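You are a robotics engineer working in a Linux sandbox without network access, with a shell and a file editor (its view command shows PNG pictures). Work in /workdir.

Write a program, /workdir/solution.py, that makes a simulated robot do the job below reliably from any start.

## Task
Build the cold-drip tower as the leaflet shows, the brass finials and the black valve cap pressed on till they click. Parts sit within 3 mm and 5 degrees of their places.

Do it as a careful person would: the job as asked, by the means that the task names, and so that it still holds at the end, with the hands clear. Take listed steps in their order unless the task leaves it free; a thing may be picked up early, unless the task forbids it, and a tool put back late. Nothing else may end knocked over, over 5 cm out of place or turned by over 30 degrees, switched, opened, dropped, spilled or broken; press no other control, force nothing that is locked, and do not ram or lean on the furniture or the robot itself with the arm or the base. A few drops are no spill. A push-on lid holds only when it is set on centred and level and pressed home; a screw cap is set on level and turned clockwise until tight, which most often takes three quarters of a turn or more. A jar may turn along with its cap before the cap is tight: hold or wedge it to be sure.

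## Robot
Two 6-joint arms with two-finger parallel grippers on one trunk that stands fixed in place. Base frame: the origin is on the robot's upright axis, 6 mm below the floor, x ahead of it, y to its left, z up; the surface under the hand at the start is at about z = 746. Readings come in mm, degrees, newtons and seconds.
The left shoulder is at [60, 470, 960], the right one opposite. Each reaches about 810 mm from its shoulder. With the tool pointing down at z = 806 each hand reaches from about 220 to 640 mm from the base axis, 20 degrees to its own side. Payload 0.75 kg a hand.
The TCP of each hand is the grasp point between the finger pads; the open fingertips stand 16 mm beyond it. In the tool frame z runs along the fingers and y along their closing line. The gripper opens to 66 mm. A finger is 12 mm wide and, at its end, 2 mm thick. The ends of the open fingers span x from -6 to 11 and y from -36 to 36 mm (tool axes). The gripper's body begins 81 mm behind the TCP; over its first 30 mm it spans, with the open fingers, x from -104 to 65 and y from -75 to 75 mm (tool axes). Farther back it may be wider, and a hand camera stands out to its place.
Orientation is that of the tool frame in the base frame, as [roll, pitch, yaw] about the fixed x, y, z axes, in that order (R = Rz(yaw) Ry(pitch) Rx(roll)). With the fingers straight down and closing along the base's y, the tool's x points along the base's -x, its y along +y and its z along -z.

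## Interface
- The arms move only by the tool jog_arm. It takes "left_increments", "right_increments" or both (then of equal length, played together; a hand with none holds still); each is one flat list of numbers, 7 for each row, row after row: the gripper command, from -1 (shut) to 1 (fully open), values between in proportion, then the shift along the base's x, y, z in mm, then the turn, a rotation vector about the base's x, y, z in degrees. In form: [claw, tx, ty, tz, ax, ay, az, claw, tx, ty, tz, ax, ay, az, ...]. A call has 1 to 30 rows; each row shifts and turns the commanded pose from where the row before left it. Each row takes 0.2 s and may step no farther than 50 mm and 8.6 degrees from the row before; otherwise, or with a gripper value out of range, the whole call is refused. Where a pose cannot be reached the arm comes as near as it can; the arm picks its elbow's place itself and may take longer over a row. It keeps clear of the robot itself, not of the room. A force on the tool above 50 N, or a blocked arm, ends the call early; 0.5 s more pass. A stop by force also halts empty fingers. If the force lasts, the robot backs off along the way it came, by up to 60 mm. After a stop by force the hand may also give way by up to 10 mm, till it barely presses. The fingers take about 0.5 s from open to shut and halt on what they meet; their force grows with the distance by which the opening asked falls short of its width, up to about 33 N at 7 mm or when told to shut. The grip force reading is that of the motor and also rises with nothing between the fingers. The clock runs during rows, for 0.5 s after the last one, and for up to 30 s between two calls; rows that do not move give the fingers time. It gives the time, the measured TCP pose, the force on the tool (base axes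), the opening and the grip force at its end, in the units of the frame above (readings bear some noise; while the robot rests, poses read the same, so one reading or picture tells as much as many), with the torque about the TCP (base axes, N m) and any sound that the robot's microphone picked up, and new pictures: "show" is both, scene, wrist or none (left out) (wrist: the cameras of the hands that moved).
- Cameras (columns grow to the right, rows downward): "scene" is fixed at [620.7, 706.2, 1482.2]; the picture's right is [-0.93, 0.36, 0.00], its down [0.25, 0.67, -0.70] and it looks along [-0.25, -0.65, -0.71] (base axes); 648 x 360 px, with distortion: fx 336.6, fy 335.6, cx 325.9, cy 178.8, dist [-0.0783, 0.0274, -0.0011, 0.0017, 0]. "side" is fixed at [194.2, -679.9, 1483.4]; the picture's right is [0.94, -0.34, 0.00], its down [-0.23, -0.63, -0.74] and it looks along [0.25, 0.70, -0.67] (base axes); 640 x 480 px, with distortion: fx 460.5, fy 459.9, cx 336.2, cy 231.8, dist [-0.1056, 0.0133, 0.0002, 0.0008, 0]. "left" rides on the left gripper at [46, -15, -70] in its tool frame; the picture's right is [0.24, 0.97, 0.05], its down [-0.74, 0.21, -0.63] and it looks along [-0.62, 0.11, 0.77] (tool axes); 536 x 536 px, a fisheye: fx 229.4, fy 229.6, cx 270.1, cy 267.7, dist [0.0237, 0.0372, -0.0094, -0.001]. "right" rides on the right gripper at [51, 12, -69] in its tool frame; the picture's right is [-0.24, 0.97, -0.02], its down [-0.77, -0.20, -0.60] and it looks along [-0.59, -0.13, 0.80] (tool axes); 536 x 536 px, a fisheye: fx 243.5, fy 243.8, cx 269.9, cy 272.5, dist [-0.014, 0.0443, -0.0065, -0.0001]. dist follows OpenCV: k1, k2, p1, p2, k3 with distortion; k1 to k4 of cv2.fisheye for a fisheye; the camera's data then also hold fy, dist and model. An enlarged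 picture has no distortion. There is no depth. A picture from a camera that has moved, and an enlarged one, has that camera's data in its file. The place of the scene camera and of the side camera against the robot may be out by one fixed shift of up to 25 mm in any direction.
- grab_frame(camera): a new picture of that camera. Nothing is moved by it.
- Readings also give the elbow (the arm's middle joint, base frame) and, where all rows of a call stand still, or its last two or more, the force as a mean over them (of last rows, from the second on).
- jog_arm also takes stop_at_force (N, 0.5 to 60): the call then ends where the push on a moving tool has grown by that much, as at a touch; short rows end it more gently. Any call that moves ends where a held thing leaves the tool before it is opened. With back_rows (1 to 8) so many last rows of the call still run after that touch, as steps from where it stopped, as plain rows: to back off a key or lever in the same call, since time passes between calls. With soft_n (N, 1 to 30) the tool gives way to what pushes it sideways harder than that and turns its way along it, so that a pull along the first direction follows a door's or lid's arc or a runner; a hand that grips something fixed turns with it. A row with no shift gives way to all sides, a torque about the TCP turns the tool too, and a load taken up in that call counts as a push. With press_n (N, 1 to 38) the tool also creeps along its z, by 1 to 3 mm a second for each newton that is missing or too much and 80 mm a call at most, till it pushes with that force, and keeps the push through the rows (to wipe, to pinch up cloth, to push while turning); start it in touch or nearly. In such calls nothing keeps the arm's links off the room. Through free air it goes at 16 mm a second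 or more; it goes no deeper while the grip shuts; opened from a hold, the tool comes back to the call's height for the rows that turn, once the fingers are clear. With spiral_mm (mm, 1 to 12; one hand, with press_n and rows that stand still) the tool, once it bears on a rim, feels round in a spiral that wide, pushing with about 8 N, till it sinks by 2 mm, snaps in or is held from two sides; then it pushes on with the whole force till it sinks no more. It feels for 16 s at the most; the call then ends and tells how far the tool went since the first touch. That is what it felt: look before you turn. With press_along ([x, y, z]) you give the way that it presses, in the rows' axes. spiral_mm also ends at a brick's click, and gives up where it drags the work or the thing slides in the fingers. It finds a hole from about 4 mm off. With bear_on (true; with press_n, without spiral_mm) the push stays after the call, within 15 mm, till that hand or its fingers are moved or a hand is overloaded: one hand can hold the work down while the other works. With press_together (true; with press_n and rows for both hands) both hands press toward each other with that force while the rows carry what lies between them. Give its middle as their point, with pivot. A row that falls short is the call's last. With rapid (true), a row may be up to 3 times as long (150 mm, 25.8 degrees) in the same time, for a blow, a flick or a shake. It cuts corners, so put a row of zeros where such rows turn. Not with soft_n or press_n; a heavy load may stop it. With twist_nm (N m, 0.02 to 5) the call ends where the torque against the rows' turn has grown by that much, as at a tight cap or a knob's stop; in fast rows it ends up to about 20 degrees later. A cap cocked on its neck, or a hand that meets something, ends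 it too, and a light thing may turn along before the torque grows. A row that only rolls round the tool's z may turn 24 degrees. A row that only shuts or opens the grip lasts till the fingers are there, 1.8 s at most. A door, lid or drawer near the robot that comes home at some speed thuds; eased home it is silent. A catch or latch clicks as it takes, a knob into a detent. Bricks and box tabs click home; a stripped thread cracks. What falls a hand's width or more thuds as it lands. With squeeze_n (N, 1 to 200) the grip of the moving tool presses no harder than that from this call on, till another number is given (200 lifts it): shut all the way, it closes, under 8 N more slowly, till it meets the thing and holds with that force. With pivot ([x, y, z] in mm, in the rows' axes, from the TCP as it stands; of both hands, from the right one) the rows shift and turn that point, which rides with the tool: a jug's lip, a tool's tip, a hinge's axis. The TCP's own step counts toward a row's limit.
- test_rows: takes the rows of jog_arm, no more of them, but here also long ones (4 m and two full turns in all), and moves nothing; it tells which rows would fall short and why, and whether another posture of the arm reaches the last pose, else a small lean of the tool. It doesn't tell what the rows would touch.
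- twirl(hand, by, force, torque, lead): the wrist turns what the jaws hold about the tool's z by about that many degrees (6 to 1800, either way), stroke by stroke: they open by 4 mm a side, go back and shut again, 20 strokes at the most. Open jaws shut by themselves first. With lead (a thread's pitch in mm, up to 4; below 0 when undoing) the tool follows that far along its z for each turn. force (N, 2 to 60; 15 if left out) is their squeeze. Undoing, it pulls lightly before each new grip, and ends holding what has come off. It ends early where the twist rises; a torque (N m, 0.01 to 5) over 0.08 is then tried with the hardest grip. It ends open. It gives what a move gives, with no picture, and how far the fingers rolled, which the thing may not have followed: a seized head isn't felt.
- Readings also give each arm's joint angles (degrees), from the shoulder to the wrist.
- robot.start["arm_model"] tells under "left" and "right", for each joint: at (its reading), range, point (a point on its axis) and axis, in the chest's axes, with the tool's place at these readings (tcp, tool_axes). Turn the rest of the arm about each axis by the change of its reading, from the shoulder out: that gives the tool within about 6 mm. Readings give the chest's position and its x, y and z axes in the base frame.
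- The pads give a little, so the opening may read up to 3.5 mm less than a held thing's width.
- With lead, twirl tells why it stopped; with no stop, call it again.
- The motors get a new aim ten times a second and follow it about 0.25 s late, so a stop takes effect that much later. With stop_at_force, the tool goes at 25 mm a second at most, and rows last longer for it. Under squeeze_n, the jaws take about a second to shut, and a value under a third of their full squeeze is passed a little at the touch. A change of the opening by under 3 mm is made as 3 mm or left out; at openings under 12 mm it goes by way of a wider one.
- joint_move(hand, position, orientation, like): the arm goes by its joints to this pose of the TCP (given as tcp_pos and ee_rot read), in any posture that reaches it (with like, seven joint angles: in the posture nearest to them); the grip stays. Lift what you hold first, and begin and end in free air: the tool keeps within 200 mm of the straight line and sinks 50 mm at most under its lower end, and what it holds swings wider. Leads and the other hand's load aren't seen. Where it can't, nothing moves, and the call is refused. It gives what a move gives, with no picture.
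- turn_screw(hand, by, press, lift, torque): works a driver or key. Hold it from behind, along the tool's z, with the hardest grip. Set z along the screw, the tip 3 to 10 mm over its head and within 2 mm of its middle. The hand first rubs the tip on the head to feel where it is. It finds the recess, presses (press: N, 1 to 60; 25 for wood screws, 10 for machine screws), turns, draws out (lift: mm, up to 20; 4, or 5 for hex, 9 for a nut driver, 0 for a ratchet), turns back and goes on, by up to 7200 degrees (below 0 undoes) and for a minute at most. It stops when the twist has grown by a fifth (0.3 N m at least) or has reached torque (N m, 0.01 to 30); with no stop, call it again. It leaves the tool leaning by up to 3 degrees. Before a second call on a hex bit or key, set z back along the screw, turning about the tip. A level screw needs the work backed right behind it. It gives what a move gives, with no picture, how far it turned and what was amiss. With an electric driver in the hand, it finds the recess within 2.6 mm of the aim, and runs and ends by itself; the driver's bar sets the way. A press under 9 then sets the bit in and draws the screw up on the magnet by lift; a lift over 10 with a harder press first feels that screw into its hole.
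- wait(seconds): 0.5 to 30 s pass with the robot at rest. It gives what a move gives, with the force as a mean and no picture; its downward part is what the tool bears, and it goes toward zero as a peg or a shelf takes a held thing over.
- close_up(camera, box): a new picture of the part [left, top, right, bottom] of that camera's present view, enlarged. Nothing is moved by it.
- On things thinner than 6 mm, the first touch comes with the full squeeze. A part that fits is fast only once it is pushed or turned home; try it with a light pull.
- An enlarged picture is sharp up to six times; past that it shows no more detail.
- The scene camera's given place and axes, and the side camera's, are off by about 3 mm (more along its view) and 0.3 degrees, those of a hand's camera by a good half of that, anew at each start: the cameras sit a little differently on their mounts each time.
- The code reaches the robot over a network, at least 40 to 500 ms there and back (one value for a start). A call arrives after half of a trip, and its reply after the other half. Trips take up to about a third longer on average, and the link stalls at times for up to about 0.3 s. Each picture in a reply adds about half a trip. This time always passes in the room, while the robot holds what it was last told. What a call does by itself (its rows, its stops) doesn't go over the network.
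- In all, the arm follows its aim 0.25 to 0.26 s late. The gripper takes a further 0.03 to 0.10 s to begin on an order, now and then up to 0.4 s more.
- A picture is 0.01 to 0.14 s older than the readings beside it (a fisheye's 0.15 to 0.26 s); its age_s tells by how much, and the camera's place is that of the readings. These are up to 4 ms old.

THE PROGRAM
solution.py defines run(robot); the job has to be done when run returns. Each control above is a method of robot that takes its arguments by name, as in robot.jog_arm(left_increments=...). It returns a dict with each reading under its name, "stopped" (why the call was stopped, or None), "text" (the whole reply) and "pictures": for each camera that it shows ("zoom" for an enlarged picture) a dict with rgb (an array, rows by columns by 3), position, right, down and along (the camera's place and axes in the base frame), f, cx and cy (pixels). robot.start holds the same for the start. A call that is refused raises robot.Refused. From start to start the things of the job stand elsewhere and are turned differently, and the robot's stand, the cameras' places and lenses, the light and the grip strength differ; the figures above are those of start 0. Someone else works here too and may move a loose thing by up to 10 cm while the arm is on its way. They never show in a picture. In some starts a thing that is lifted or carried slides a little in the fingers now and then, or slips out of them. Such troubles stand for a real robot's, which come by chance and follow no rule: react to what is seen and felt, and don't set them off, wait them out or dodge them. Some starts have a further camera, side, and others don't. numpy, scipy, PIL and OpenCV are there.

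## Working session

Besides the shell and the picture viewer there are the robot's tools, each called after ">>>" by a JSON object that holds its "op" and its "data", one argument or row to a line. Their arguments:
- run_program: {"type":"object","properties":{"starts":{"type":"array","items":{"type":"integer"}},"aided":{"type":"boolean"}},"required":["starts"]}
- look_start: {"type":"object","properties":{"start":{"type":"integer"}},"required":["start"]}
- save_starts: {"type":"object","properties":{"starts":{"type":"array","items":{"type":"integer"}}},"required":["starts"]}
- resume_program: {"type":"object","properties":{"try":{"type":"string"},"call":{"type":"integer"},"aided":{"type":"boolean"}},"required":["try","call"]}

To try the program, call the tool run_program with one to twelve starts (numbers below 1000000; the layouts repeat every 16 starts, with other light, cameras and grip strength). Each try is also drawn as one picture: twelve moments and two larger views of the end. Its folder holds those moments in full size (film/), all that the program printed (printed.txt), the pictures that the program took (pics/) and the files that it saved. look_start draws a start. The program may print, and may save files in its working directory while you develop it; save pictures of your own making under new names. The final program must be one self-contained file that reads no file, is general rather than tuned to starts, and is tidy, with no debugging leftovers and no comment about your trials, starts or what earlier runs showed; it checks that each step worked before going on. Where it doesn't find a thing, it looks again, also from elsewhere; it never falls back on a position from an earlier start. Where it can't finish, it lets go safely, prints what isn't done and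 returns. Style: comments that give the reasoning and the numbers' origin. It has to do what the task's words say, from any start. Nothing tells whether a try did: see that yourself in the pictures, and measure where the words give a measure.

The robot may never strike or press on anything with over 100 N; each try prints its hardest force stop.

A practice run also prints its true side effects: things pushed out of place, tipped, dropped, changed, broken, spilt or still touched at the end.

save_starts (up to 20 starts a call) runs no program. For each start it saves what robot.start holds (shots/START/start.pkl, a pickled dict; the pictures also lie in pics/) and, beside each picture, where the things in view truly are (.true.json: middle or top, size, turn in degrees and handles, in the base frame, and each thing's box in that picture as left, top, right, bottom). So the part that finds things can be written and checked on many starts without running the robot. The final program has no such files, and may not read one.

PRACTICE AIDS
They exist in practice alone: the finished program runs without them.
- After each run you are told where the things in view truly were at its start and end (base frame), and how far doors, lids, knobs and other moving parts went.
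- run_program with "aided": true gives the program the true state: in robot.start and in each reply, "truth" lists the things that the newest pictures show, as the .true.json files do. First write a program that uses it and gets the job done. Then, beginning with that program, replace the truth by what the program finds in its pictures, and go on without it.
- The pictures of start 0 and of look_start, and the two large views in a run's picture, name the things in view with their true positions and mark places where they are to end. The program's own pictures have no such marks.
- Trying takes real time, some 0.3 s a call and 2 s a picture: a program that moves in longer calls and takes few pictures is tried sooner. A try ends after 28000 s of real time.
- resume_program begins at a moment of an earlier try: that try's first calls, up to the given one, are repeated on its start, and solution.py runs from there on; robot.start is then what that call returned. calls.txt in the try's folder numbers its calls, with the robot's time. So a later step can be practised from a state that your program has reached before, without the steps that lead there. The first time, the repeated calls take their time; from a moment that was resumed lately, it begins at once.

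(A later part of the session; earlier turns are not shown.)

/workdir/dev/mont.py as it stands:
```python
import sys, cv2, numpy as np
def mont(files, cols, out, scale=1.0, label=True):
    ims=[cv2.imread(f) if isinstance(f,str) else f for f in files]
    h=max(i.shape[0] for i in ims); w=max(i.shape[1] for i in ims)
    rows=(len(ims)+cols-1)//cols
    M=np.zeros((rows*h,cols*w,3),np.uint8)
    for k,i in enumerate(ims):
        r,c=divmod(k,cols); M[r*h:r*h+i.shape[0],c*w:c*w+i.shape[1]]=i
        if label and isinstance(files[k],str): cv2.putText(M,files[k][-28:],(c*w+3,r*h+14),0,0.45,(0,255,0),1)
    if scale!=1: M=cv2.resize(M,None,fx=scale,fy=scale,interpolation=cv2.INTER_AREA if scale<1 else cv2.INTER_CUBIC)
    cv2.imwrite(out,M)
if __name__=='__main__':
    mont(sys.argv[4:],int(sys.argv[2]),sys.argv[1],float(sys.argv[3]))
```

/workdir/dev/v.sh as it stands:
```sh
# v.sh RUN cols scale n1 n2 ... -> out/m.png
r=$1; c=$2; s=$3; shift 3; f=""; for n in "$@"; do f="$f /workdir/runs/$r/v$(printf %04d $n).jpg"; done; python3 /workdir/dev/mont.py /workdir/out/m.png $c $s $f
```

```bash
cd /workdir && cat src/d_vision.py && cat dev/rp.py
```

```text
# ---------------------------------------------------------------- the hand's own shape (tool axes)

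def block(x, y, z):
    """A box as half-spaces: rows (normal, offset) with normal . point <= offset inside."""
    return np.array([np.r_[sign * axis, sign * limit] for axis, span in zip(np.eye(3), (x, y, z))
                     for sign, limit in zip((-1, 1), span)])


def hand_solids(opening):
    """Fingers and gripper body as convex solids; the fingers' slopes were measured in pictures."""
    w = opening / 2
    finger = np.vstack([block((-25, 31), (w, w + 25), (-75, 16)),
                        [[0, -1, -0.123, -w - 1.97], [0, 1, 0.385, w + 7.9], [-1, 0, 0.353, 6.7], [1, 0, 0.204, 12.3]]])
    knuckle = block((-20, 31), (w + 6, w + 25), (-72, -42))
    solids = [s * [1, side, 1, 1] for s in (finger, knuckle) for side in (1, -1)]
    return solids + [block((-38, 24), (-75, 75), (-105, -71))]


def blocked(solids, points, eye, margin):
    """Which points' lines of sight pass through one of the convex solids, grown by the margin."""
    hidden = np.zeros(len(points), bool)
    for solid in solids:
        room = solid[:, 3] + margin - points @ solid[:, :3].T
        rate = (eye - points) @ solid[:, :3].T
        t = room / np.where(np.abs(rate) < 1e-9, 1e-9, rate)
        enter = np.maximum(np.where(rate < 0, t, 0).max(1), 0)
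        leave = np.minimum(np.where(rate >= 0, t, 1).min(1), 1)
        hidden |= enter < leave
    return hidden


# ---------------------------------------------------------------- pictures and edges

def sample(image, pixels, interpolation=cv2.INTER_LINEAR):
    pixels = np.ascontiguousarray(pixels, np.float32)
    return cv2.remap(image, pixels, None, interpolation)


def shares(pixels, cell):
    """Weights by which points that crowd in the picture, as on a rim seen edge on, count as one."""
    _, cells, counts = np.unique(pixels // cell @ [1, 4096], return_inverse=True, return_counts=True)
    return 1 / counts[cells]


class View:
    """A hand camera's picture, prepared for finding edges, with the readings it was taken at."""
    BINS = 8                # edge directions told apart in a coarse search

    def __init__(self, picture, arm):
        self.lens, self.arm = Lens(picture), arm
        self.q, self.opening = arm.q, arm.opening
        self.read = camera_pose(picture) @ inv(arm.mount)
        self.colour = cv2.GaussianBlur(picture["rgb"].astype(np.float32), (0, 0), 0.6 if self.lens.model else 1.0)
        light = cv2.GaussianBlur(self.colour.mean(2), (0, 0), 3)[..., None] + 30
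        gx, gy = (cv2.Sobel(self.colour, -1, dx, 1 - dx) / 8 / light for dx in (1, 0))
        self.tensor = np.dstack([(gx * gx).sum(2), (gx * gy).sum(2), (gy * gy).sum(2)])
        grain = np.sqrt(np.median((self.tensor[..., 0] + self.tensor[..., 2])[light[..., 0] > 80]))
        self.faint = max(0.012, 2 * np.nan_to_num(grain))       # an edge of this slope counts half
        self.maps = {}
        grid = np.stack(np.meshgrid(*(np.arange(2, n, 4) for n in self.lens.size)), -1)
        free = self.shows(300 * self.lens.rays(grid)).reshape(grid.shape[:2])
        self.free = cv2.resize(free.astype(np.float32), tuple(self.lens.size.tolist()))

    def camera(self):
        return self.arm.calibration.tool(self.q, self.read) @ self.arm.calibration.mount.frame()

    def shows(self, points):
        """Which points (camera's axes) lie in the picture and clear of this hand's fingers."""
        pixels = self.lens.project(points)
        inside = (pixels > 4).all(1) & (pixels < self.lens.size - 5).all(1) & (unit(points)[:, 2] > np.cos(62 * DEG))
        mount = self.arm.calibration.mount.T
        return inside & ~blocked(hand_solids(self.opening), apply(mount, points), mount[:3, 3], 1.5)

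    def tint(self, points):
        """Median brightness, redness and yellowness (logarithms) at the points; NaN if they don't show."""
        points = points[self.shows(points) & (np.linalg.norm(points, axis=1) < 620)]
        if len(points) < 3:
            return np.full(3, np.nan)
        r, g, b = np.log(np.median(sample(self.colour, self.lens.project(points)[None])[0], 0) + 8)
        return np.array([(r + g + b) / 3, r - g, (r + g) / 2 - b])

    def contrast(self, pixels, normals):
        """From -1 to 1: how much brighter the picture is ahead of each pixel than behind it."""
        ahead, behind = sample(self.colour, np.array([pixels + 3 * normals, pixels - 3 * normals])).mean(2) + 30
        return (ahead - behind) / (ahead + behind)

    def strength(self, tensor, normal):
        """From 0 to 1: how much the picture changes across an edge of this normal, and not along it."""
        nx, ny = normal[..., 0], normal[..., 1]
        across = tensor[..., 0] * nx * nx + 2 * tensor[..., 1] * nx * ny + tensor[..., 2] * ny * ny
        along = tensor[..., 0] + tensor[..., 2] - across
        slope = np.maximum(np.sqrt(np.abs(across)) - 1.5 * np.sqrt(np.abs(along)), 0)
        return slope / (slope + self.faint)

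    def nearest_edges(self, pixels, normals, reach):
        """For each point the offset to the likeliest edge along its normal, and that edge's strength."""
        steps = np.arange(-int(3 * reach) - 2, int(3 * reach) + 2.1, 0.5)
        g = self.strength(sample(self.tensor, pixels[:, None] + steps[:, None] * normals[:, None]), normals[:, None])
        peaks = (g[:, 2:-2] >= g[:, 1:-3]) & (g[:, 2:-2] > g[:, 3:-1])
        merit = peaks * g[:, 2:-2] * np.exp(-0.5 * (steps[2:-2] / reach) ** 2)
        i, j = np.arange(len(g)), merit.argmax(1)
        before, peak, after = g[i, j], g[i, j + 2], g[i, j + 4]
        vertex = np.clip(0.5 * (before - after) / np.minimum(before - 2 * peak + after, -1e-6), -0.6, 0.6)
        return steps[j + 2] + vertex, peak * peaks[i, j]

    def support(self, pixels, normals, tolerance):
        """Edge strength within a tolerance of the pixels (candidates by points), for coarse searches."""
        radius = int(round(tolerance))
        if radius not in self.maps:
            kernel = cv2.getStructuringElement(cv2.MORPH_ELLIPSE, (radius | 1, radius | 1))
            layers = [self.strength(self.tensor, heading(k * np.pi / self.BINS).astype(np.float32))
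                      for k in range(self.BINS)]
            layers = cv2.GaussianBlur(cv2.dilate(np.vstack(layers), kernel), (0, 0), 0.3 + radius / 2)
            self.maps = {radius: cv2.convertScaleAbs(layers, alpha=255)}
        layer = np.round(np.arctan2(normals[:, 1], normals[:, 0]) / np.pi * self.BINS) % self.BINS
        pixels = np.clip(pixels, 0, self.lens.size.astype(np.float32) - 1)
        pixels[..., 1] += layer * self.lens.size[1]
        return sample(self.maps[radius], pixels, cv2.INTER_NEAREST) / np.float32(255)

    def trace(self, T, points, tangents):
        """Pixels and normals of a shape's edge points, and how the pixels move as the shape is nudged."""
        seen = apply(T, points)
        pixels = self.lens.project(seen)
        slope = np.stack([self.lens.project(seen + 0.01 * axis) - pixels for axis in T[:3, :3].T], -1) / 0.01
        along = unit(np.einsum("nij,nj->ni", slope, tangents))
        return pixels, along[:, ::-1] * [1, -1], np.dstack([slope, np.cross(points[:, None], slope)])


class Match:
    """A shape laid on a picture's edges: its pose in the camera's axes and the kit's units.

    expected and covariance say where it may be; visible tells which points nothing hides.
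    """
    FLAWS = (0.7, 0.3)      # doubt about the bleeding of light (pixels) and about a radius (mm)

    def __init__(self, view, shape, expected, covariance, visible=None):
        self.view, self.shape, self.expected, self.visible = view, shape, expected, visible or view.shows
        self.covariance = covariance + np.diag(spread(0.03, 0.03) ** 2)
        self.quality, self.count, self.T = 0.0, 0, expected
        middle = apply(expected, UP * shape.height / 2)
        self.per_mm = view.lens.f[0] / (np.linalg.norm(middle) if view.lens.model else max(middle[2], 20))
        self.fine = np.hypot(0.8, 0.2 * self.per_mm)    # pixels: the edges' blur, and the shapes' own error

    def edges(self, T, detail=14):
        eye = inv(T)[:3, 3]
        spacing = max((self.shape.radius + self.shape.height / 3) / detail, 2.5 / self.per_mm)
        points, tangents = self.shape.edges(eye, spacing)
        own = ~self.shape.hides(points, eye, -0.4)
        keep = own & self.visible(apply(T, points))
        self.share = keep.sum() / max(own.sum(), 1)
        if 5 < keep.sum() < 20 and detail < 20:         # little of it shows, as of a post under its shelf
            return self.edges(T, 2 * detail)
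        return points[keep], tangents[keep]

    def evidence(self):
        """The length of edge (in cells of 5 pixels) that the match explains, and the length that it calls for."""
        points, tangents = self.edges(self.T, 100)
        if self.count < 12 or not len(points):
            return np.zeros(2)
        pixels, normals, _ = self.view.trace(self.T, points, tangents)
        offsets, strength = self.view.nearest_edges(pixels, normals, 1.5 * self.fine)
        weights = shares(pixels, 5)
        return np.array([weights @ (strength * np.exp(-0.5 * (offsets / (1.5 * self.fine)) ** 2)), weights.sum()])

    def search(self):
        """Tries poses from all over the range of doubt and refines the best few."""
        points, tangents = self.edges(self.expected)
        self.count = len(points)
        if self.count < 12:
            return self
        pixels, normals, J = self.view.trace(self.expected, points, tangents)
        root = np.linalg.cholesky(self.covariance)
        modes = np.linalg.svd(np.einsum("ni,nij->nj", normals, J) @ root, compute_uv=False) / np.sqrt(len(points))
        tolerance = self.fine
        while np.maximum(1, 5 * modes / tolerance).prod() > 8000:
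            tolerance *= 1.2
        starts = [np.zeros(6)]
        if modes[0] > self.fine:
            count = int(3 * np.maximum(1, 5 * modes / tolerance).prod()) + 200
            draws = np.random.default_rng(0).normal(0, 1.3, (count, 6))
            twists, few = draws @ root.T, slice(None, None, len(points) // 110 + 1)
            shifts = (twists.astype(np.float32) @ J[few].reshape(-1, 6).T.astype(np.float32)).reshape(count, -1, 2)
            merit = self.view.support(shifts + pixels[few].astype(np.float32), normals[few], tolerance).mean(1)
            for _ in range(4):
                best = merit.argmax()
                starts.append(twists[best])
                apart = ((shifts[:, ::4] - shifts[best, ::4]) * normals[few][::4]).sum(2)
                merit[np.square(apart).mean(1) < (1.5 * tolerance) ** 2] = -1
        fits = [self.refine(nudge(self.expected, twist), 1.5 * tolerance) for twist in starts]
        _, self.quality, self.T, self.information, self.pull, self.surprise = max(fits, key=lambda fit: fit[0])
        self.count = len(self.edges(self.T)[0])
        return self

    def refine(self, T, reach):
        """Gauss-Newton steps toward the nearest edges, looking less far each time.

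        Light bleeds over an edge, and a polished part's rim mirrors the room. Either would pass for a change of
        distance, so both are fitted along with the pose and then left out of what the match claims to know.
        """
        points, tangents = self.edges(T)
        if len(points) < 12:
            return -1.0, 0.0, T, np.zeros((6, 6)), np.zeros(6), 0.0
        prior, flaws = np.diag(np.r_[np.zeros(6), 1 / np.square(self.FLAWS)]), np.zeros(2)
        prior[:6, :6] = np.linalg.inv(self.covariance)
        for reach in np.r_[reach, np.geomspace(reach, self.fine, 5), self.fine]:
            pixels, normals, J = self.view.trace(T, points, tangents)
            J = np.einsum("ni,nij->nj", normals, J)
            J = np.c_[J, -self.view.contrast(pixels, normals), (J[:, :2] * unit(points[:, :2])).sum(1)]
            pixels += normals * (J[:, 6:] @ flaws)[:, None]
            offsets, strength = self.view.nearest_edges(pixels, normals, reach)
            hits = strength * np.exp(-0.5 * (offsets / reach) ** 2)
            # Neighbouring points err alike, so all together count as some 25 separate ones at most.
            weights = hits ** 2 / (0.35 * reach) ** 2 * min(1, 25 / len(points))
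            information = J.T @ (J * weights[:, None]) + prior
            step = np.linalg.solve(information, J.T @ (weights * offsets) + prior @ np.r_[between(T, self.expected), -flaws])
            T, flaws = nudge(T, step[:6]), flaws + step[6:]
        self.flaws = flaws #DEV
        away, prior = between(self.expected, T), prior[:6, :6]
        information, surprise = np.linalg.inv(np.linalg.inv(information)[:6, :6]) - prior, away @ prior @ away
        return hits.mean() - 0.004 * surprise, hits.mean(), T, information, prior @ away, surprise


def find_plates(view, belief):
    """The base and the shelves in a picture, found by their three dark holes with no calibration."""
    grey = np.log(view.colour.mean(2) + 20)
    spots = cv2.GaussianBlur(cv2.morphologyEx(grey, cv2.MORPH_BLACKHAT, np.ones((11, 11))), (0, 0), 1.5)
    xx, xy, yy = (cv2.Sobel(spots, -1, dx, 2 - dx) for dx in (2, 1, 0))
    spots = np.where(xx < 0, xx * yy - xy * xy, 0)      # high for round spots, low for lines
    rows, columns = np.nonzero(spots == cv2.dilate(spots, np.ones((7, 7))))
    order = np.argsort(-spots[rows, columns])[:400]
    rays = view.lens.rays(np.column_stack([columns, rows])[order])
    camera = view.camera().T
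    eye, rays = camera[:3, 3], rays[view.shows(300 * rays)] @ camera[:3, :3].T
    rays = rays[rays[:, 2] < -0.5][:70]
    holes = rays * (belief.table + 30 - eye[2]) / rays[:, 2:]
    trios = holes[list(combinations(range(len(holes)), 3))].reshape(-1, 3, 3)
    ranks = np.array([sum(trio) for trio in combinations(range(len(holes)), 3)])
    sides = np.linalg.norm(trios - np.roll(trios, 1, 1), axis=2) / (POST_CIRCLE * np.sqrt(3))
    fair = (np.abs(np.log(sides.mean(1))) < 0.27) & (sides.max(1) < 1.2 * sides.min(1))
    found = []
    for index in np.flatnonzero(fair)[np.argsort(ranks[fair])][:30]:
        trio = trios[index] / sides[index].mean()
        middle = trio.mean(0)
        yaw = np.angle((((trio - middle) @ [1, 1j, 0]) ** 3).sum()) / 3
        for kind in ("base", "shelf"):
            T = pose(rotation=camera[:3, :3].T) @ pose(middle - UP * SHAPES[kind].height, rot(UP * yaw))
            match = Match(view, SHAPES[kind], T, np.diag(spread(3, 3) ** 2))
            if match.refine(T, 2.5)[1] > 0.25:
                found.append((kind, match.search()))
    plates = []
    for kind, match in sorted(found, key=lambda entry: -entry[1].quality):
        if all(np.linalg.norm(match.T[:3, 3] - other.T[:3, 3]) > 100 for _, other in plates):
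            plates.append((kind, match))
    return [(kind, match) for kind, match in plates if match.quality > 0.45 and match.share > 0.75]


# job,L = restore(run,step): job state (current src) at stateN.pkl; goto(job,L,n) notes replies up to call n; getview(job,L,n)
exec(open('/workdir/dev/off.py').read())
class _R:
    class Refused(Exception): pass
    def note(s,*a): pass
    look=mark=note
REC=_R()
def restore(run_,step):
    L=[e for e in load(run_) if e[0]!='note']; d=pickle.load(open(f'/workdir/runs/{run_}/state{step}.pkl','rb'))
    r=_R(); r.start=L[0][2]; job=Job(r); K=job.kit
    for a,v in zip(job.arms,d['arms']):
        a.__dict__.update(v); a.note(dict([e[2] for e in L[:d['n']+1] if a.side+'_tcp_pos' in e[2]][-1],stopped=None))
    job.belief.x,job.belief.P=d['x'],d['P']; job.n=d['n']
    for p,(f,a,h) in zip(K.parts+K.trays,d['parts']): p.found,p.link.anchor,p.holder=f,a,K.base if h else None
    return job,L
def goto(job,L,n):
    for e in L[job.n+1:n+1]:
        for a in job.arms:
            if a.side+'_increments' in e[1] or e[1].get('hand')==a.side and 'time' in e[2]: a.note(dict(e[2],stopped=None))
    job.n=n
def getview(job,L,n):
    goto(job,L,n); a=job.arms[L[n][1]['camera']=='right']; p=list(L[n][2]['pictures'].values())[0]; a.read=camera_pose(p)@inv(a.mount); return View(p,a)
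def truth_at(L,n,s):
    return [true_pose(t,s) for t in L[n][2].get('truth',[]) if t['name'] in NAMES]
```

```bash
cd /workdir && cat src/b_shapes.py && cat dev/rec.py && ls runs/028_start64 | grep -v jpg | tr '\n' ' '
```

```text
# ---------------------------------------------------------------- the parts' shapes
# All figures are millimetres of a kit of middling size, measured in enlarged pictures. A kit is
# larger or smaller as a whole; that one scale is estimated along with everything else.
# A part's origin is the middle of its underside, z up.

POST_CIRCLE = 66.0      # the three posts stand this far from the tower's axis
TRAY = 16.0             # thickness of the trays that the parts come on
RACKED = {"dark post": 2.5, "stem": 4.2, "shelf": 28.0}     # these come in holes or on bars, so far above the table
CORNERS = np.array([heading(k * 120 * DEG) for k in range(3)]) * POST_CIRCLE


def ring_points(radius, z, spacing, centre=(0, 0, 0)):
    count = max(int(2 * np.pi * radius / spacing), 10)
    a = (np.arange(count) + 0.5) * 2 * np.pi / count
    out = np.column_stack([np.cos(a), np.sin(a), 0 * a])
    return centre + out * radius + UP * z, np.cross(UP, out), out


class Turned:
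    """A solid of revolution.

    profiles: lines of (radius, z, crisp) with the material on their left; a corner that is not
    crisp shows only where it is the outline. tubes: (inner, outer, bottom, top) of what is opaque.
    hull: (radius, bottom, top) of what a hand can hit, but for a bore that fingers may enter.
    """

    def __init__(self, profiles, tubes, hull=None, glass=(), bore=-np.inf):
        self.profiles = [(np.array(p, float), False) for p in profiles]
        self.profiles += [(np.array(p, float), True) for p in glass]
        self.tubes, self.bore = tubes, bore
        self.hull = hull or [tube[1:] for tube in tubes]
        self.radius = max(h[0] for h in self.hull)
        self.height = max(h[2] for h in self.hull)

    def resting(self, tilt):
        """Its pose on a level top with its middle over the origin, tipped toward x by so many degrees."""
        outline = np.vstack([profile[:, :2] for profile, _ in self.profiles]) - [0, self.height / 2]
        height = (outline @ [np.sin(tilt * DEG), -np.cos(tilt * DEG)]).max()
        return pose(UP * height, rot([0, tilt * DEG, 0])) @ pose(-UP * self.height / 2)

    def edges(self, eye, spacing):
        """Points and tangents of the lines that an eye at this place would see."""
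        points, tangents = [], []
        for profile, clear in self.profiles:
            step = np.diff(profile[:, :2], axis=0)
            normals = unit(np.column_stack([step[:, 1], -step[:, 0]]))
            for (r, z, crisp), before, after in zip(profile[1:-1], normals, normals[1:]):
                p, t, out = ring_points(r, z, spacing)
                sight = np.column_stack([((eye - p) * out).sum(1), eye[2] - p[:, 2]])
                a, b = sight @ before > 0, sight @ after > 0
                keep = (a | b | clear) if crisp else (a != b)
                points.append(p[keep])
                tangents.append(t[keep])
            for (r, z, _), (dr, dz), (nr, nz) in zip(profile, step, normals):
                cosine = (r - nz * (eye[2] - z) / max(nr, 1e-6)) / max(np.hypot(*eye[:2]), 1e-6)
                count = int(np.hypot(dr, dz) / spacing + 0.3)
                if nr < 0.1 or abs(cosine) >= 1 or not count:
                    continue
                for sign in (-1, 1):
                    out = heading(np.arctan2(eye[1], eye[0]) + sign * np.arccos(cosine))
                    along = out * dr + UP * dz
                    points.append(out * r + UP * z + np.outer((np.arange(count) + 0.5) / count, along))
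                    tangents.append(np.tile(unit(along), (count, 1)))
        return np.vstack(points), np.vstack(tangents)

    def hides(self, points, eye, margin):
        """Which points' lines of sight pass through the solid, grown by the margin."""
        hidden = np.zeros(len(points), bool)
        for inner, outer, bottom, top in self.tubes:
            a, b, crosses = slab(points, eye, bottom - margin, top + margin)
            d = b - a
            t = np.clip(-(a * d).sum(1) / np.maximum((d * d).sum(1), 1e-9), 0, 1)
            near = np.linalg.norm(a + d * t[:, None], axis=1)
            far = np.maximum(np.linalg.norm(a, axis=1), np.linalg.norm(b, axis=1))
            hidden |= crosses & (near < outer + margin) & (far > inner - margin)
        return hidden

    def distance(self, points, hollow=True):
        r, z, bore = np.hypot(points[..., 0], points[..., 1]), points[..., 2], self.bore if hollow else -np.inf
        return np.min([outside(np.maximum(r - radius, bore - r), np.maximum(bottom - z, z - top))
                       for radius, bottom, top in self.hull], axis=0)


class Plate:
    """A polygon grown by a rounded border; the tower's plates have a round middle and post holes."""

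    def __init__(self, corners, border, height, middle=0.0, through=False):
        self.corners, self.border, self.height = np.array(corners, float), border, height
        self.middle, self.through = middle, through
        self.radius = np.linalg.norm(corners[0]) + border
        self.web = heading(60 * DEG) * (middle + POST_CIRCLE / 2 + border) / 2      # between the middle and an edge
        self.sides = np.roll(self.corners, -1, 0) - self.corners
        self.normals = np.cross(unit(self.sides), UP)

    def resting(self, tilt):
        return pose()

    def outline(self, spacing):
        points, outs = [], []
        for corner, side, normal in zip(self.corners, self.sides, self.normals):
            count = int(2 * self.border / spacing) + 2
            for a in (np.arange(count, 0, -1) - 0.5) / count * 2 * np.pi / len(self.sides):
                points.append(corner)
                outs.append(rot(-UP * a) @ normal)
            count = int(0.8 * np.linalg.norm(side) / spacing) + 2
            for t in (np.arange(count) + 0.5) / count:
                points.append(corner + side * t)
                outs.append(normal)
        return np.array(points) + np.array(outs) * self.border, np.array(outs)

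    def edges(self, eye, spacing):
        p, out = self.outline(spacing)
        rims = [(p, np.cross(UP, out), out)]
        if self.middle:
            for centre, radius, fine in [((0, 0, 0), self.middle, 1)] + [(c, 5.35, 2) for c in CORNERS]:
                p, t, out = ring_points(radius, 0, spacing / fine, centre)
                rims.append((p, t, -out))
        points, tangents = [], []
        for index, (p, t, out) in enumerate(rims):
            facing = ((eye - p) * out).sum(1) > 0
            top, bottom = facing | (eye[2] > self.height), facing | (eye[2] < 0)
            points.append(p[top] + UP * self.height)
            tangents.append(t[top])
            if self.through and (index < 2 or eye[2] < 0):      # a foot on the table is lost in shadow
                points.append(p[bottom])
                tangents.append(t[bottom])
        return np.vstack(points), np.vstack(tangents)

    def beyond_outline(self, points):
        d = points[..., None, :2] - (self.corners + self.sides / 2)[:, :2]
        across = (d * self.normals[:, :2]).sum(-1)
        along = np.abs((d * unit(self.sides)[:, :2]).sum(-1)) - np.linalg.norm(self.sides, axis=1) / 2
        return np.hypot(across, np.maximum(along, 0)).min(-1) * np.sign(across.max(-1)) - self.border

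    def hides(self, points, eye, margin):
        a, b, crosses = slab(points, eye, -margin, self.height + margin)
        p = a[:, None] + (b - a)[:, None] * np.linspace(0, 1, 9)[:, None]
        solid = self.beyond_outline(p) < margin
        if self.through:
            solid &= np.linalg.norm(p, axis=-1) > self.middle - margin
        return crosses & solid.any(1)

    def distance(self, points, hollow=True):
        flat = self.beyond_outline(points)
        if self.through and hollow:
            flat = np.maximum(flat, self.middle - np.hypot(points[..., 0], points[..., 1]))
        return outside(flat, np.maximum(-points[..., 2], points[..., 2] - self.height))


class Fingers:
    """The outline of the open fingers that a hand's own camera sees (tool axes, measured in pictures)."""
    radius = height = 0
    LINES = np.array([[(0, 33, 16), (8, 33, 16)], [(-1, 33.1, 14), (-14.6, 36.7, -25)],
                      [(9.6, 35.3, 14), (15.9, 47.4, -16)]])

    def edges(self, eye, spacing):
        lines = np.vstack([self.LINES, self.LINES * [1, -1, 1]])
        return np.vstack([np.linspace(a, b, 12) for a, b in lines]), np.repeat(unit(lines[:, 1] - lines[:, 0]), 12, 0)

    def hides(self, points, eye, margin):
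        return np.zeros(len(points), bool)


def outside(a, b):
    """Signed distance from a corner, given those from its two faces."""
    return np.hypot(np.maximum(a, 0), np.maximum(b, 0)) + np.minimum(np.maximum(a, b), 0)


def slab(points, eye, bottom, top):
    """Where, in plan, the lines from the points to the eye enter and leave a level layer."""
    d = eye - points
    dz = np.where(np.abs(d[:, 2]) < 1e-6, 1e-6, d[:, 2])
    t = np.sort(np.column_stack([bottom - points[:, 2], top - points[:, 2]]) / dz[:, None], axis=1)
    t = np.clip(t, 0, 1)
    return (points + d * t[:, :1])[:, :2], (points + d * t[:, 1:])[:, :2], t[:, 1] > t[:, 0]


def rod(radius, bottom, top, foot=0.6, head=0.6):
    """The side of a cylinder with both edges broken."""
    return [(radius - foot, bottom, 0), (radius, bottom + foot, 0), (radius, top - head, 0), (radius - head, top, 0)]


def solid(profile):
    return [(0, profile[0][1], 0)] + profile + [(0, profile[-1][1], 0)]


def knob(radius, bottom, top, high, wide):
    return solid(rod(radius, bottom, top)[:2] + [(radius, top - high, 0), (radius - 0.3 * wide, top - 0.3 * high, 0),
                                                 (radius - wide, top, 0)])


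def socketed(profile):
    return [(5.35, 9, 0), (5.35, 0, 1)] + profile[1:]


def collar(radius, bottom, top):
    return [(27.5, top, 0), (27.5, bottom, 0), (radius, bottom, 0), (radius, top, 0), (27.5, top, 0), (27.5, bottom, 0)]


def mouth(radius, top):
    return [(radius, top, 1), (radius - 2.5, top, 1), (radius - 2.5, top - 9, 0)]


SHAPES = {
    "tray": Plate([(138, 133, 0), (-138, 133, 0), (-138, -133, 0), (138, -133, 0)], 12, TRAY),
    "base": Plate(CORNERS, 26, 24, middle=37.25),
    "shelf": Plate(CORNERS, 17, 10, middle=28.35, through=True),
    "dark post": Turned([solid(rod(5, 0, 138, 1.5)[:2] + [(5, 15.5, 0)] + rod(9.5, 15.5, 112.5) + [(5, 112.5, 0)]
                               + rod(5, 0, 138, head=1.5)[2:])], [(0, 9.5, 16, 112), (0, 5, 1.2, 136.8)]),
    "pale post": Turned([socketed(solid(rod(9.5, 0, 96) + [(5, 96, 0)] + rod(5, 0, 118.5, head=1.5)[2:]))],
                        [(0, 9.5, 0.5, 95.5), (0, 5, 90, 117.3)]),
    "stem": Turned([solid(rod(5, 0, 113.5, 3, 1.5))], [(0, 5, 2.6, 112.3)]),
    "finial": Turned([socketed(knob(10.5, 0, 22.2, 3, 3.5))], [(0, 10.5, 0.5, 19.7)], [(10.5, 0, 22.2)]),
    "cap": Turned([socketed(knob(12.1, 0, 18, 4, 4.7))], [(0, 12.1, 0.5, 14.7)], [(12.1, 0, 18)]),
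    "sieve": Turned([[(0, 0, 0), (23.5, 0, 0), (23.5, 1.3, 1), (2, 1.3, 0), (2, 41.8, 0)],
                     knob(6.4, 41.8, 56.5, 1.5, 1.5)], [(0, 23.5, 0, 1.3), (0, 2, 0, 43), (0, 6.4, 42.3, 55.5)]),
    "dish": Turned([[(0, 0, 0), (22.7, 0, 0), (23.9, 1.2, 0), (23.9, 6, 0), (29, 6, 0), (29, 18, 1), (26.9, 18, 1),
                     (26.9, 9, 0)]], [(0, 23.5, 0.5, 7), (0, 29, 6, 8), (26.9, 29, 6, 18)]),
    "lid": Turned([[(0, 0, 0), (22.4, 0, 0), (23.6, 1.2, 0), (23.6, 6, 0), (29, 6, 0), (29, 16.1, 0), (28, 17.1, 0),
                    (5.75, 17.1, 1), (5.75, 0, 0)]], [(5.75, 23.2, 0.5, 8), (5.75, 29, 6, 16.4)]),
    "carafe": Turned([], [], [(36.3, 0, 49), (30, 49, 57), (23.2, 49, 78)],
                     glass=[[(0, 0, 0), (34.8, 0, 0), (36.3, 1.5, 0), (36.3, 43.6, 0), (23.2, 61, 0)] + mouth(23.2, 78)]),
    "cylinder": Turned([collar(32.4, 16, 21)], [(27.5, 32.4, 16, 21)], [(27.5, 0, 70), (32.4, 16, 21)],
                       glass=[[(0, 0, 0), (27.5, 0, 0)] + mouth(27.5, 70)], bore=25),
    "tank": Turned([collar(32.3, 11.3, 15), [(0, 3, 0), (9, 3, 0), (9, 28.7, 1), (5.6, 28.7, 1), (5.6, 20, 0)]],
                   [(27.5, 32.3, 11.3, 15), (5.6, 9, 3, 28.7)], [(27.2, 0, 85), (38, 16, 62), (33, 11, 68)],
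                   glass=[[(0, 0, 0), (27.5, 0, 0), (27.5, 11, 0)],
                          [(32, 15, 0), (38, 23, 0), (38, 55.7, 0), (27.2, 68.5, 0)] + mouth(27.2, 85)]),
}

# How the parts look from above: where on them (radius, heights) the colour is read; that colour
# against the trays' wood, as logarithms of brightness, redness and yellowness; how strong their edges are.
LOOKS = {
    "base": (48, (24,), (-0.34, 0.11, 0.0), 0.5),
    "shelf": (40, (10,), (-0.27, 0.04, -0.12), 0.5),
    "dark post": (0, (40, 60, 80, 100), (-0.9, 0.27, 0.26), 0.48),
    "pale post": (0, (25, 45, 65, 85), (0.1, -0.05, 0.0), 0.40),
    "stem": (0, (40, 60, 80, 100), (-0.75, 0.3, 1.1), 0.5),
    "finial": (5, (0, 4), (-0.57, 0.17, 0.9), 0.47),
    "cap": (5, (2, 8), (-0.8, -0.18, -0.36), 0.7),
    "sieve": (15, (2,), (0.3, -0.21, -0.44), 0.42),
    "dish": (15, (10,), (0.47, -0.19, -0.36), 0.57),
    "lid": (18, (17,), (-0.33, 0.1, 0.0), 0.57),
    "carafe": (15, (35,), (0.17, -0.12, -0.22), 0.28),
    "cylinder": (12, (45,), (0.0, -0.11, -0.2), 0.44),
    "tank": (18, (50,), (0.12, -0.11, -0.18), 0.32),
}

# The angles from upright at which a fallen part can rest, if not just upright, on its side and upside down.
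TILTS = {"base": (0,), "shelf": (0,), "dark post": (0, 90), "pale post": (0, 90), "stem": (0, 90), "sieve": (0, 108),
         "cylinder": (0, 95, 180)}

# Glass has faint edges: a match of this quality will do for it.
FAINT = {"carafe": 0.22, "cylinder": 0.3, "tank": 0.28}

# The stem leans about in its seat, by some such angle (degrees); all else stands square.
WOBBLE = {"stem": 1.7}

# The leaflet's steps: the part, the place of its origin on the base, and the stages of its way down.
# A stage names the earlier steps whose parts guide it, and how far above its place it meets them.
STEPS = [
    ("base", UP * 0),
    ("carafe", UP * 20.5, ([0], 3.5)),
    *[("dark post", corner + UP * 6.6, ([0], 17)) for corner in CORNERS],
    ("shelf", UP * 119.4, ([2, 3, 4], 25.4)),
    ("cylinder", UP * 113.8, ([5], 16)),
    ("sieve", UP * 117.9, ([6], 66)),
    ("dish", UP * 178, ([6], 6)),
    *[("pale post", corner + UP * 129.3, ([2 + k], 15.3)) for k, corner in enumerate(CORNERS)],
    ("shelf", UP * 225.4, ([9, 10, 11], 22.4)),
    *[("finial", corner + UP * 235.4, ([9 + k], 12.4)) for k, corner in enumerate(CORNERS)],
    ("tank", UP * 224.1, ([12], 11.3)),
    ("stem", UP * 226.2, ([16], 26.4)),
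    ("lid", UP * 303, ([17], 36.7), ([16], 6)),
    ("cap", UP * 328.5, ([17], 11.2)),
]



# ---- dev recorder
import pickle as _pickle, time as _time, traceback as _tb, os as _os
np.set_printoptions(precision=1,suppress=True,linewidth=200)
_ARM=('aim','command','claw','ways','bias','mount')
class _Rec:
    def __init__(s,robot):
        s._r=robot; s.start=robot.start; s.Refused=robot.Refused; s.log=[('start',{},s._strip(robot.start),0)]; s.real=0; s.n=0; s.state=None; s.step=s.ref=0; s.t0=_time.time(); s.drop=None; s.ev=[]
        if RESUME:
            s.state=_pickle.loads(RESUME); s.now=robot.start; s.start=s.state['start']; s.n=s.state['done']
            for p in s.start['pictures'].values(): p['rgb']=np.zeros((536,536,3),np.uint8)
    def _strip(s,r):
        r=dict(r); r['pictures']={k:{a:(b if a!='rgb' else 0) for a,b in p.items()} for k,p in r.get('pictures',{}).items()}
        return r
    def note(s,tag,data): s.log.append(('note',tag,data,0))
    def look(s,job,view,shown=None):
        im=np.clip(view.colour[:,:,::-1],0,255).astype(np.uint8); t=[]
        for part,m,ok in shown or view.shown:
            if m.count>=12:
                P,_=m.edges(m.T); s.note('match',(part.kind,m.T,P,m.quality,m.share,part.holder is view.arm))
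                for p in view.lens.project(apply(m.T,P)): cv2.circle(im,tuple((p*16).astype(int).tolist()),14,(0,255,0) if ok else (0,0,255),-1,cv2.LINE_AA,4)
            t.append('%s q%d s%d u%d d%.1f'%(part.kind[:4],100*m.quality,100*m.share,getattr(m,'surprise',0),np.linalg.norm((m.T-m.expected)[:3,3]))+('' if ok else '!')+'W'*hasattr(m,'wide'))
        cv2.imwrite('v%04d.jpg'%s.n,im,[cv2.IMWRITE_JPEG_QUALITY,85]); print('   #%d'%s.n,view.arm.side[0],', '.join(t),file=s.f)
    def offer(s,T,p,m,l): s.ev=getattr(s,'ev',[])+['%d'%(100*l[0]/max(l[1],1))]
    def identified(s,job,part,views,T):
        print('   offer',T[:3,3],T[:3,2],*getattr(s,'ev',[])); s.ev=[]; n=s.n
        for i,v in enumerate(views):
            s.n=n-len(views)+1+i
            if part.found: s.look(job,v,[(part,job.kit.match(v,part),True)])
            else: cv2.imwrite('v%04d.jpg'%s.n,np.clip(v.colour[:,:,::-1],0,255).astype(np.uint8))
        if part.found: print('  found',part.frame().T[:3,3],part.frame().T[:3,2])
    def search(s,job,part,place,views): s.dump(job,'S%d'%s.n,part=job.kit.parts.index(part),place=place,count=len(views))
    def mark(s,job,part):
        i=job.kit.parts.index(part); print('== step',i,'call',s.n); s.step=i; s.dump(job,i); s.job=job
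        if i==0: s.rng=np.random.default_rng(int(abs(sum(s.start['left_tcp_pos']))*10)+SEED); s.first=s.rng.choice([1,1,5,5,9,12])
        s.drop=s.rng.uniform(60,330) if DROP and i and i>=s.first and s.rng.random()<DROP*(.5 if 'post' in part.kind or part.kind=='finial' else 1) else None
        if i>=STOP or _time.time()-s.t0>7000: raise SystemExit
    def dump(s,job,i,**k):
        K=job.kit; ps=K.parts+K.trays
        _pickle.dump(dict(**k,n=s.n,done=s.n-s.ref,start=s._strip(s.start),x=job.belief.x,P=job.belief.P,parts=[(p.found,p.link.anchor,p.holder is K.base) for p in ps],arms=[{k:getattr(a,k) for k in _ARM} for a in job.arms]),open('state%s.pkl'%i,'wb'))
    def resume(s,job):
        d=s.state
        if d:
            K=job.kit
            for a,v in zip(job.arms,d['arms']):
                a.__dict__.update(v)
                a.note(s._r.wait(seconds=0.5)); s.n+=1
            job.belief.x,job.belief.P=d['x'],d['P']
            for p,(f,a,h) in zip(K.parts+K.trays,d['parts']): p.found,p.link.anchor,p.holder=f,a,K.base if h else None
        return job
    def __getattr__(s,n):
        f=getattr(s._r,n)
        def g(**k):
            a=[a for a in s.job.arms if a.held and a.side+'_increments' in k] if s.drop else []
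            if a:
                key=a[0].side+'_increments'; R=np.reshape(k[key],(-1,7)); d=np.cumsum(np.linalg.norm(R[:,1:4],axis=1))
                if d[-1]>s.drop and np.linalg.norm(R[:,1:4],axis=1).max()>7:
                    j=min(np.argmax(d>s.drop),24); R=np.vstack([R[:j+3],np.zeros((3,7))]); R[j:,0]=min(1,(a[0].opening+8)/33-1); s.drop=None
                    g(**{key:R.ravel().tolist()}); r=g(**{key:[-1,0,0,0,0,0,0]*4}); a[0].note(r); print('DROPPED'); raise Trouble('dropped')
                s.drop=max(s.drop-d[-1],1)
            s.n+=1; t=0
            try: r=f(**k)
            except s.Refused as e: s.ref+=1; s.log.append((n,k,dict(pictures={},text=str(e)),0)); print('  refused',s.n,str(e)[:80]); raise
            s.log.append((n,k,s._strip(r),t)); return r
        return g
def _score(tr,s):
    def axis(t): return np.array(t['centre'])-(16.5*s*heading((t['yaw']+90)*DEG) if t['name'][-5:] in(' base','shelf') else 0)
    b=[t for t in tr if t['name'].endswith('tower base')][0]; B=pose(axis(b)-12*s*UP,rot(UP*(b['yaw']+90)*DEG)); o=[]
    for t in tr:
        c=[axis(t)-apply(B,(st[1]+UP*SHAPES[st[0]].height/2)*s) for st in STEPS if t['name'].endswith(st[0])]
        if c: d=min(c,key=np.linalg.norm); o.append((np.linalg.norm(d),t['name'][-9:],np.hypot(*d[:2]),d[2]))
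    return 'n%d '%len(o)+' '.join('%s %.1f/%.1f'%e[1:] for e in sorted(o)[::-1][:2])
_run=run; _print=print
def print(*a,file=None):
    _print(*a,file=REC.f,flush=True)
def run(robot):
    global REC
    REC=R=_Rec(robot); t=_time.time(); R.f=open('trace.txt','w')
    try: _run(R)
    except SystemExit: pass
    except Exception as e: print(_tb.format_exc()[-600:]); _print(repr(e)[:90])
    finally:
        try: _print(_score(R.grab_frame(camera='scene')['truth'],R.job.belief.scale))
        except Exception as e: _print('noscore')
        _pickle.dump(R.log,open('log.pkl','wb')); _print('step',getattr(R,'step',0),'real %.0f'%(_time.time()-t)); R.f.close()
calls.txt film film.png log.pkl pics printed.txt solution.py state0.pkl state1.pkl state10.pkl state11.pkl state2.pkl state3.pkl state4.pkl state5.pkl state6.pkl state7.pkl state8.pkl state9.pkl stateS326.pkl stateS437.pkl stateS499.pkl stateS521.pkl stateS543.pkl stateS579.pkl stateS585.pkl stateS609.pkl stateS635.pkl trace.txt 
```

```bash
cd /workdir && awk '/== step 11/,0' runs/028_start64/trace.txt | cut -c1-150 | head -70; sh dev/v.sh 028_start64 4 0.6 483 491 492 614 615 | tail -1
```

```text
== step 11 call 478
pale post left lean 25 cost 1.0 inf
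   #483 l pale q58 s100 u1 d3.2
   #485 l pale q24 s100 u3 d0.6!
TROUBLE pale post it is not where it was 485
   offer [424.6 356.9 758. ] [-0. -0.  1.] 48 54 49 54 31 40 25 49
   offer [427.5 355.5 758.9] [0. 0. 1.] 52 56 51 57 33 45 26 50
   offer [347.1 363.1 767.7] [-1.  -0.2  0. ] 25 26 30 39 26 25 30 35 25 21 28 34 27 25 29 39
   offer [230.5 342.3 752.9] [ 0.1 -1.   0. ] 38 19 37 25 35 8 30 24 33 7 21 37 31 17 25 38 34 8 30 43
   offer [243.8 261.2 752.9] [-0.2  1.   0. ] 36 8 31 39 34 15 28 33
   offer [427.5 355.5 758.9] [0. 0. 1.] 52 57 52 57 33 43 36 20
   offer [255.4 353.5 767.7] [1.  0.1 0. ] 29 29 30 41 31 25 17 26 26 28 25 37 23 22 25 37 29 23 33 28
   offer [288.8 353.6 767.7] [1.  0.1 0. ] 28 32 29 28 27 20 19 24
   offer [346.1 351.1 767.7] [-1.  -0.2  0. ] 25 25 29 41 27 25 28 28
   offer [418.9 259.5 767.7] [0.1 1.  0. ] 11 11 13 14 13 15 11 13
   offer [665.5 479.3 752.9] [ 0.1 -1.   0. ] 13 11 15 9 14 12 14 13 14 10 14 10 14 13 14 14 13 13 15 13
   offer [670.8 430.6 752.9] [-0.1  1.   0. ] 13 13 13 12 14 13 13 13 13 10 14 15 14 13 13 13 13 10 13 7
   offer [645.8 189.6 752.9] [-0.1  1.   0. ] 46 42 37 27 29 45 32 22
   offer [702.6 -34.9 752.9] [-0.3  1.   0. ] 35 29 36 28 35 30 36 36 32 27 47 39 29 23 39 25 38 26 47 29
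   offer [697.8 -70.7 752.9] [-0.  1.  0.] 27 32 39 33 45 41 44 49 31 39 34 40 22 19 45 33 31 23 29 47
   offer [ 432.7 -318.5  752.9] [-0.5  0.9  0. ] 61 62 48 67 67 61 74 78 65 69 52 60 68 45 63 64 58 63 57
   #616 r pale q58 s50 u5 d0.5
   #617 r pale q49 s70 u0 d0.1
  found [ 385.1 -210.7  753.2] [ 0.4 -0.9  0. ]
pale post None None cost inf inf
TROUBLE pale post no hand can take it and put it in 617
   offer [ 385.1 -210.7  753.2] [ 0.4 -0.9  0. ] 43 46 64 45 47 43
   offer [ 389.2 -226.   752.9] [ 0.4 -0.9  0. ] 58 61 51 55 58 55 47 47 60 70 50 42 62 69 53 56 55 66
   #642 r pale q59 s49 u0 d0.1
   #643 r pale q65 s45 u0 d0.1
  found [ 390.8 -225.   752.5] [ 0.4 -0.9 -0. ]
pale post None None cost inf inf
TROUBLE pale post no hand can take it and put it in 643
Not done: pale post (no hand can take it and put it in), shelf, finial, finial, finial, tank, stem, lid, cap[ WARN:0@0.014] global loadsave.cpp:275 findDecoder imread_('/workdir/runs/028_start64/v0614.jpg'): can't open/read file: check file path/integrity
[ WARN:0@0.014] global loadsave.cpp:275 findDecoder imread_('/workdir/runs/028_start64/v0615.jpg'): can't open/read file: check file path/integrity
Traceback (most recent call last):
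  File "/workdir/dev/mont.py", line 13, in <module>
    mont(sys.argv[4:],int(sys.argv[2]),sys.argv[1],float(sys.argv[3]))
    ~~~~^^^^^^^^^^^^^^^^^^^^^^^^^^^^^^^^^^^^^^^^^^^^^^^^^^^^^^^^^^^^^^
  File "/workdir/dev/mont.py", line 4, in mont
    h=max(i.shape[0] for i in ims); w=max(i.shape[1] for i in ims)
  File "/workdir/dev/mont.py", line 4, in <genexpr>
    h=max(i.shape[0] for i in ims); w=max(i.shape[1] for i in ims)
          ^^^^^^^
AttributeError: 'NoneType' object has no attribute 'shape'
```

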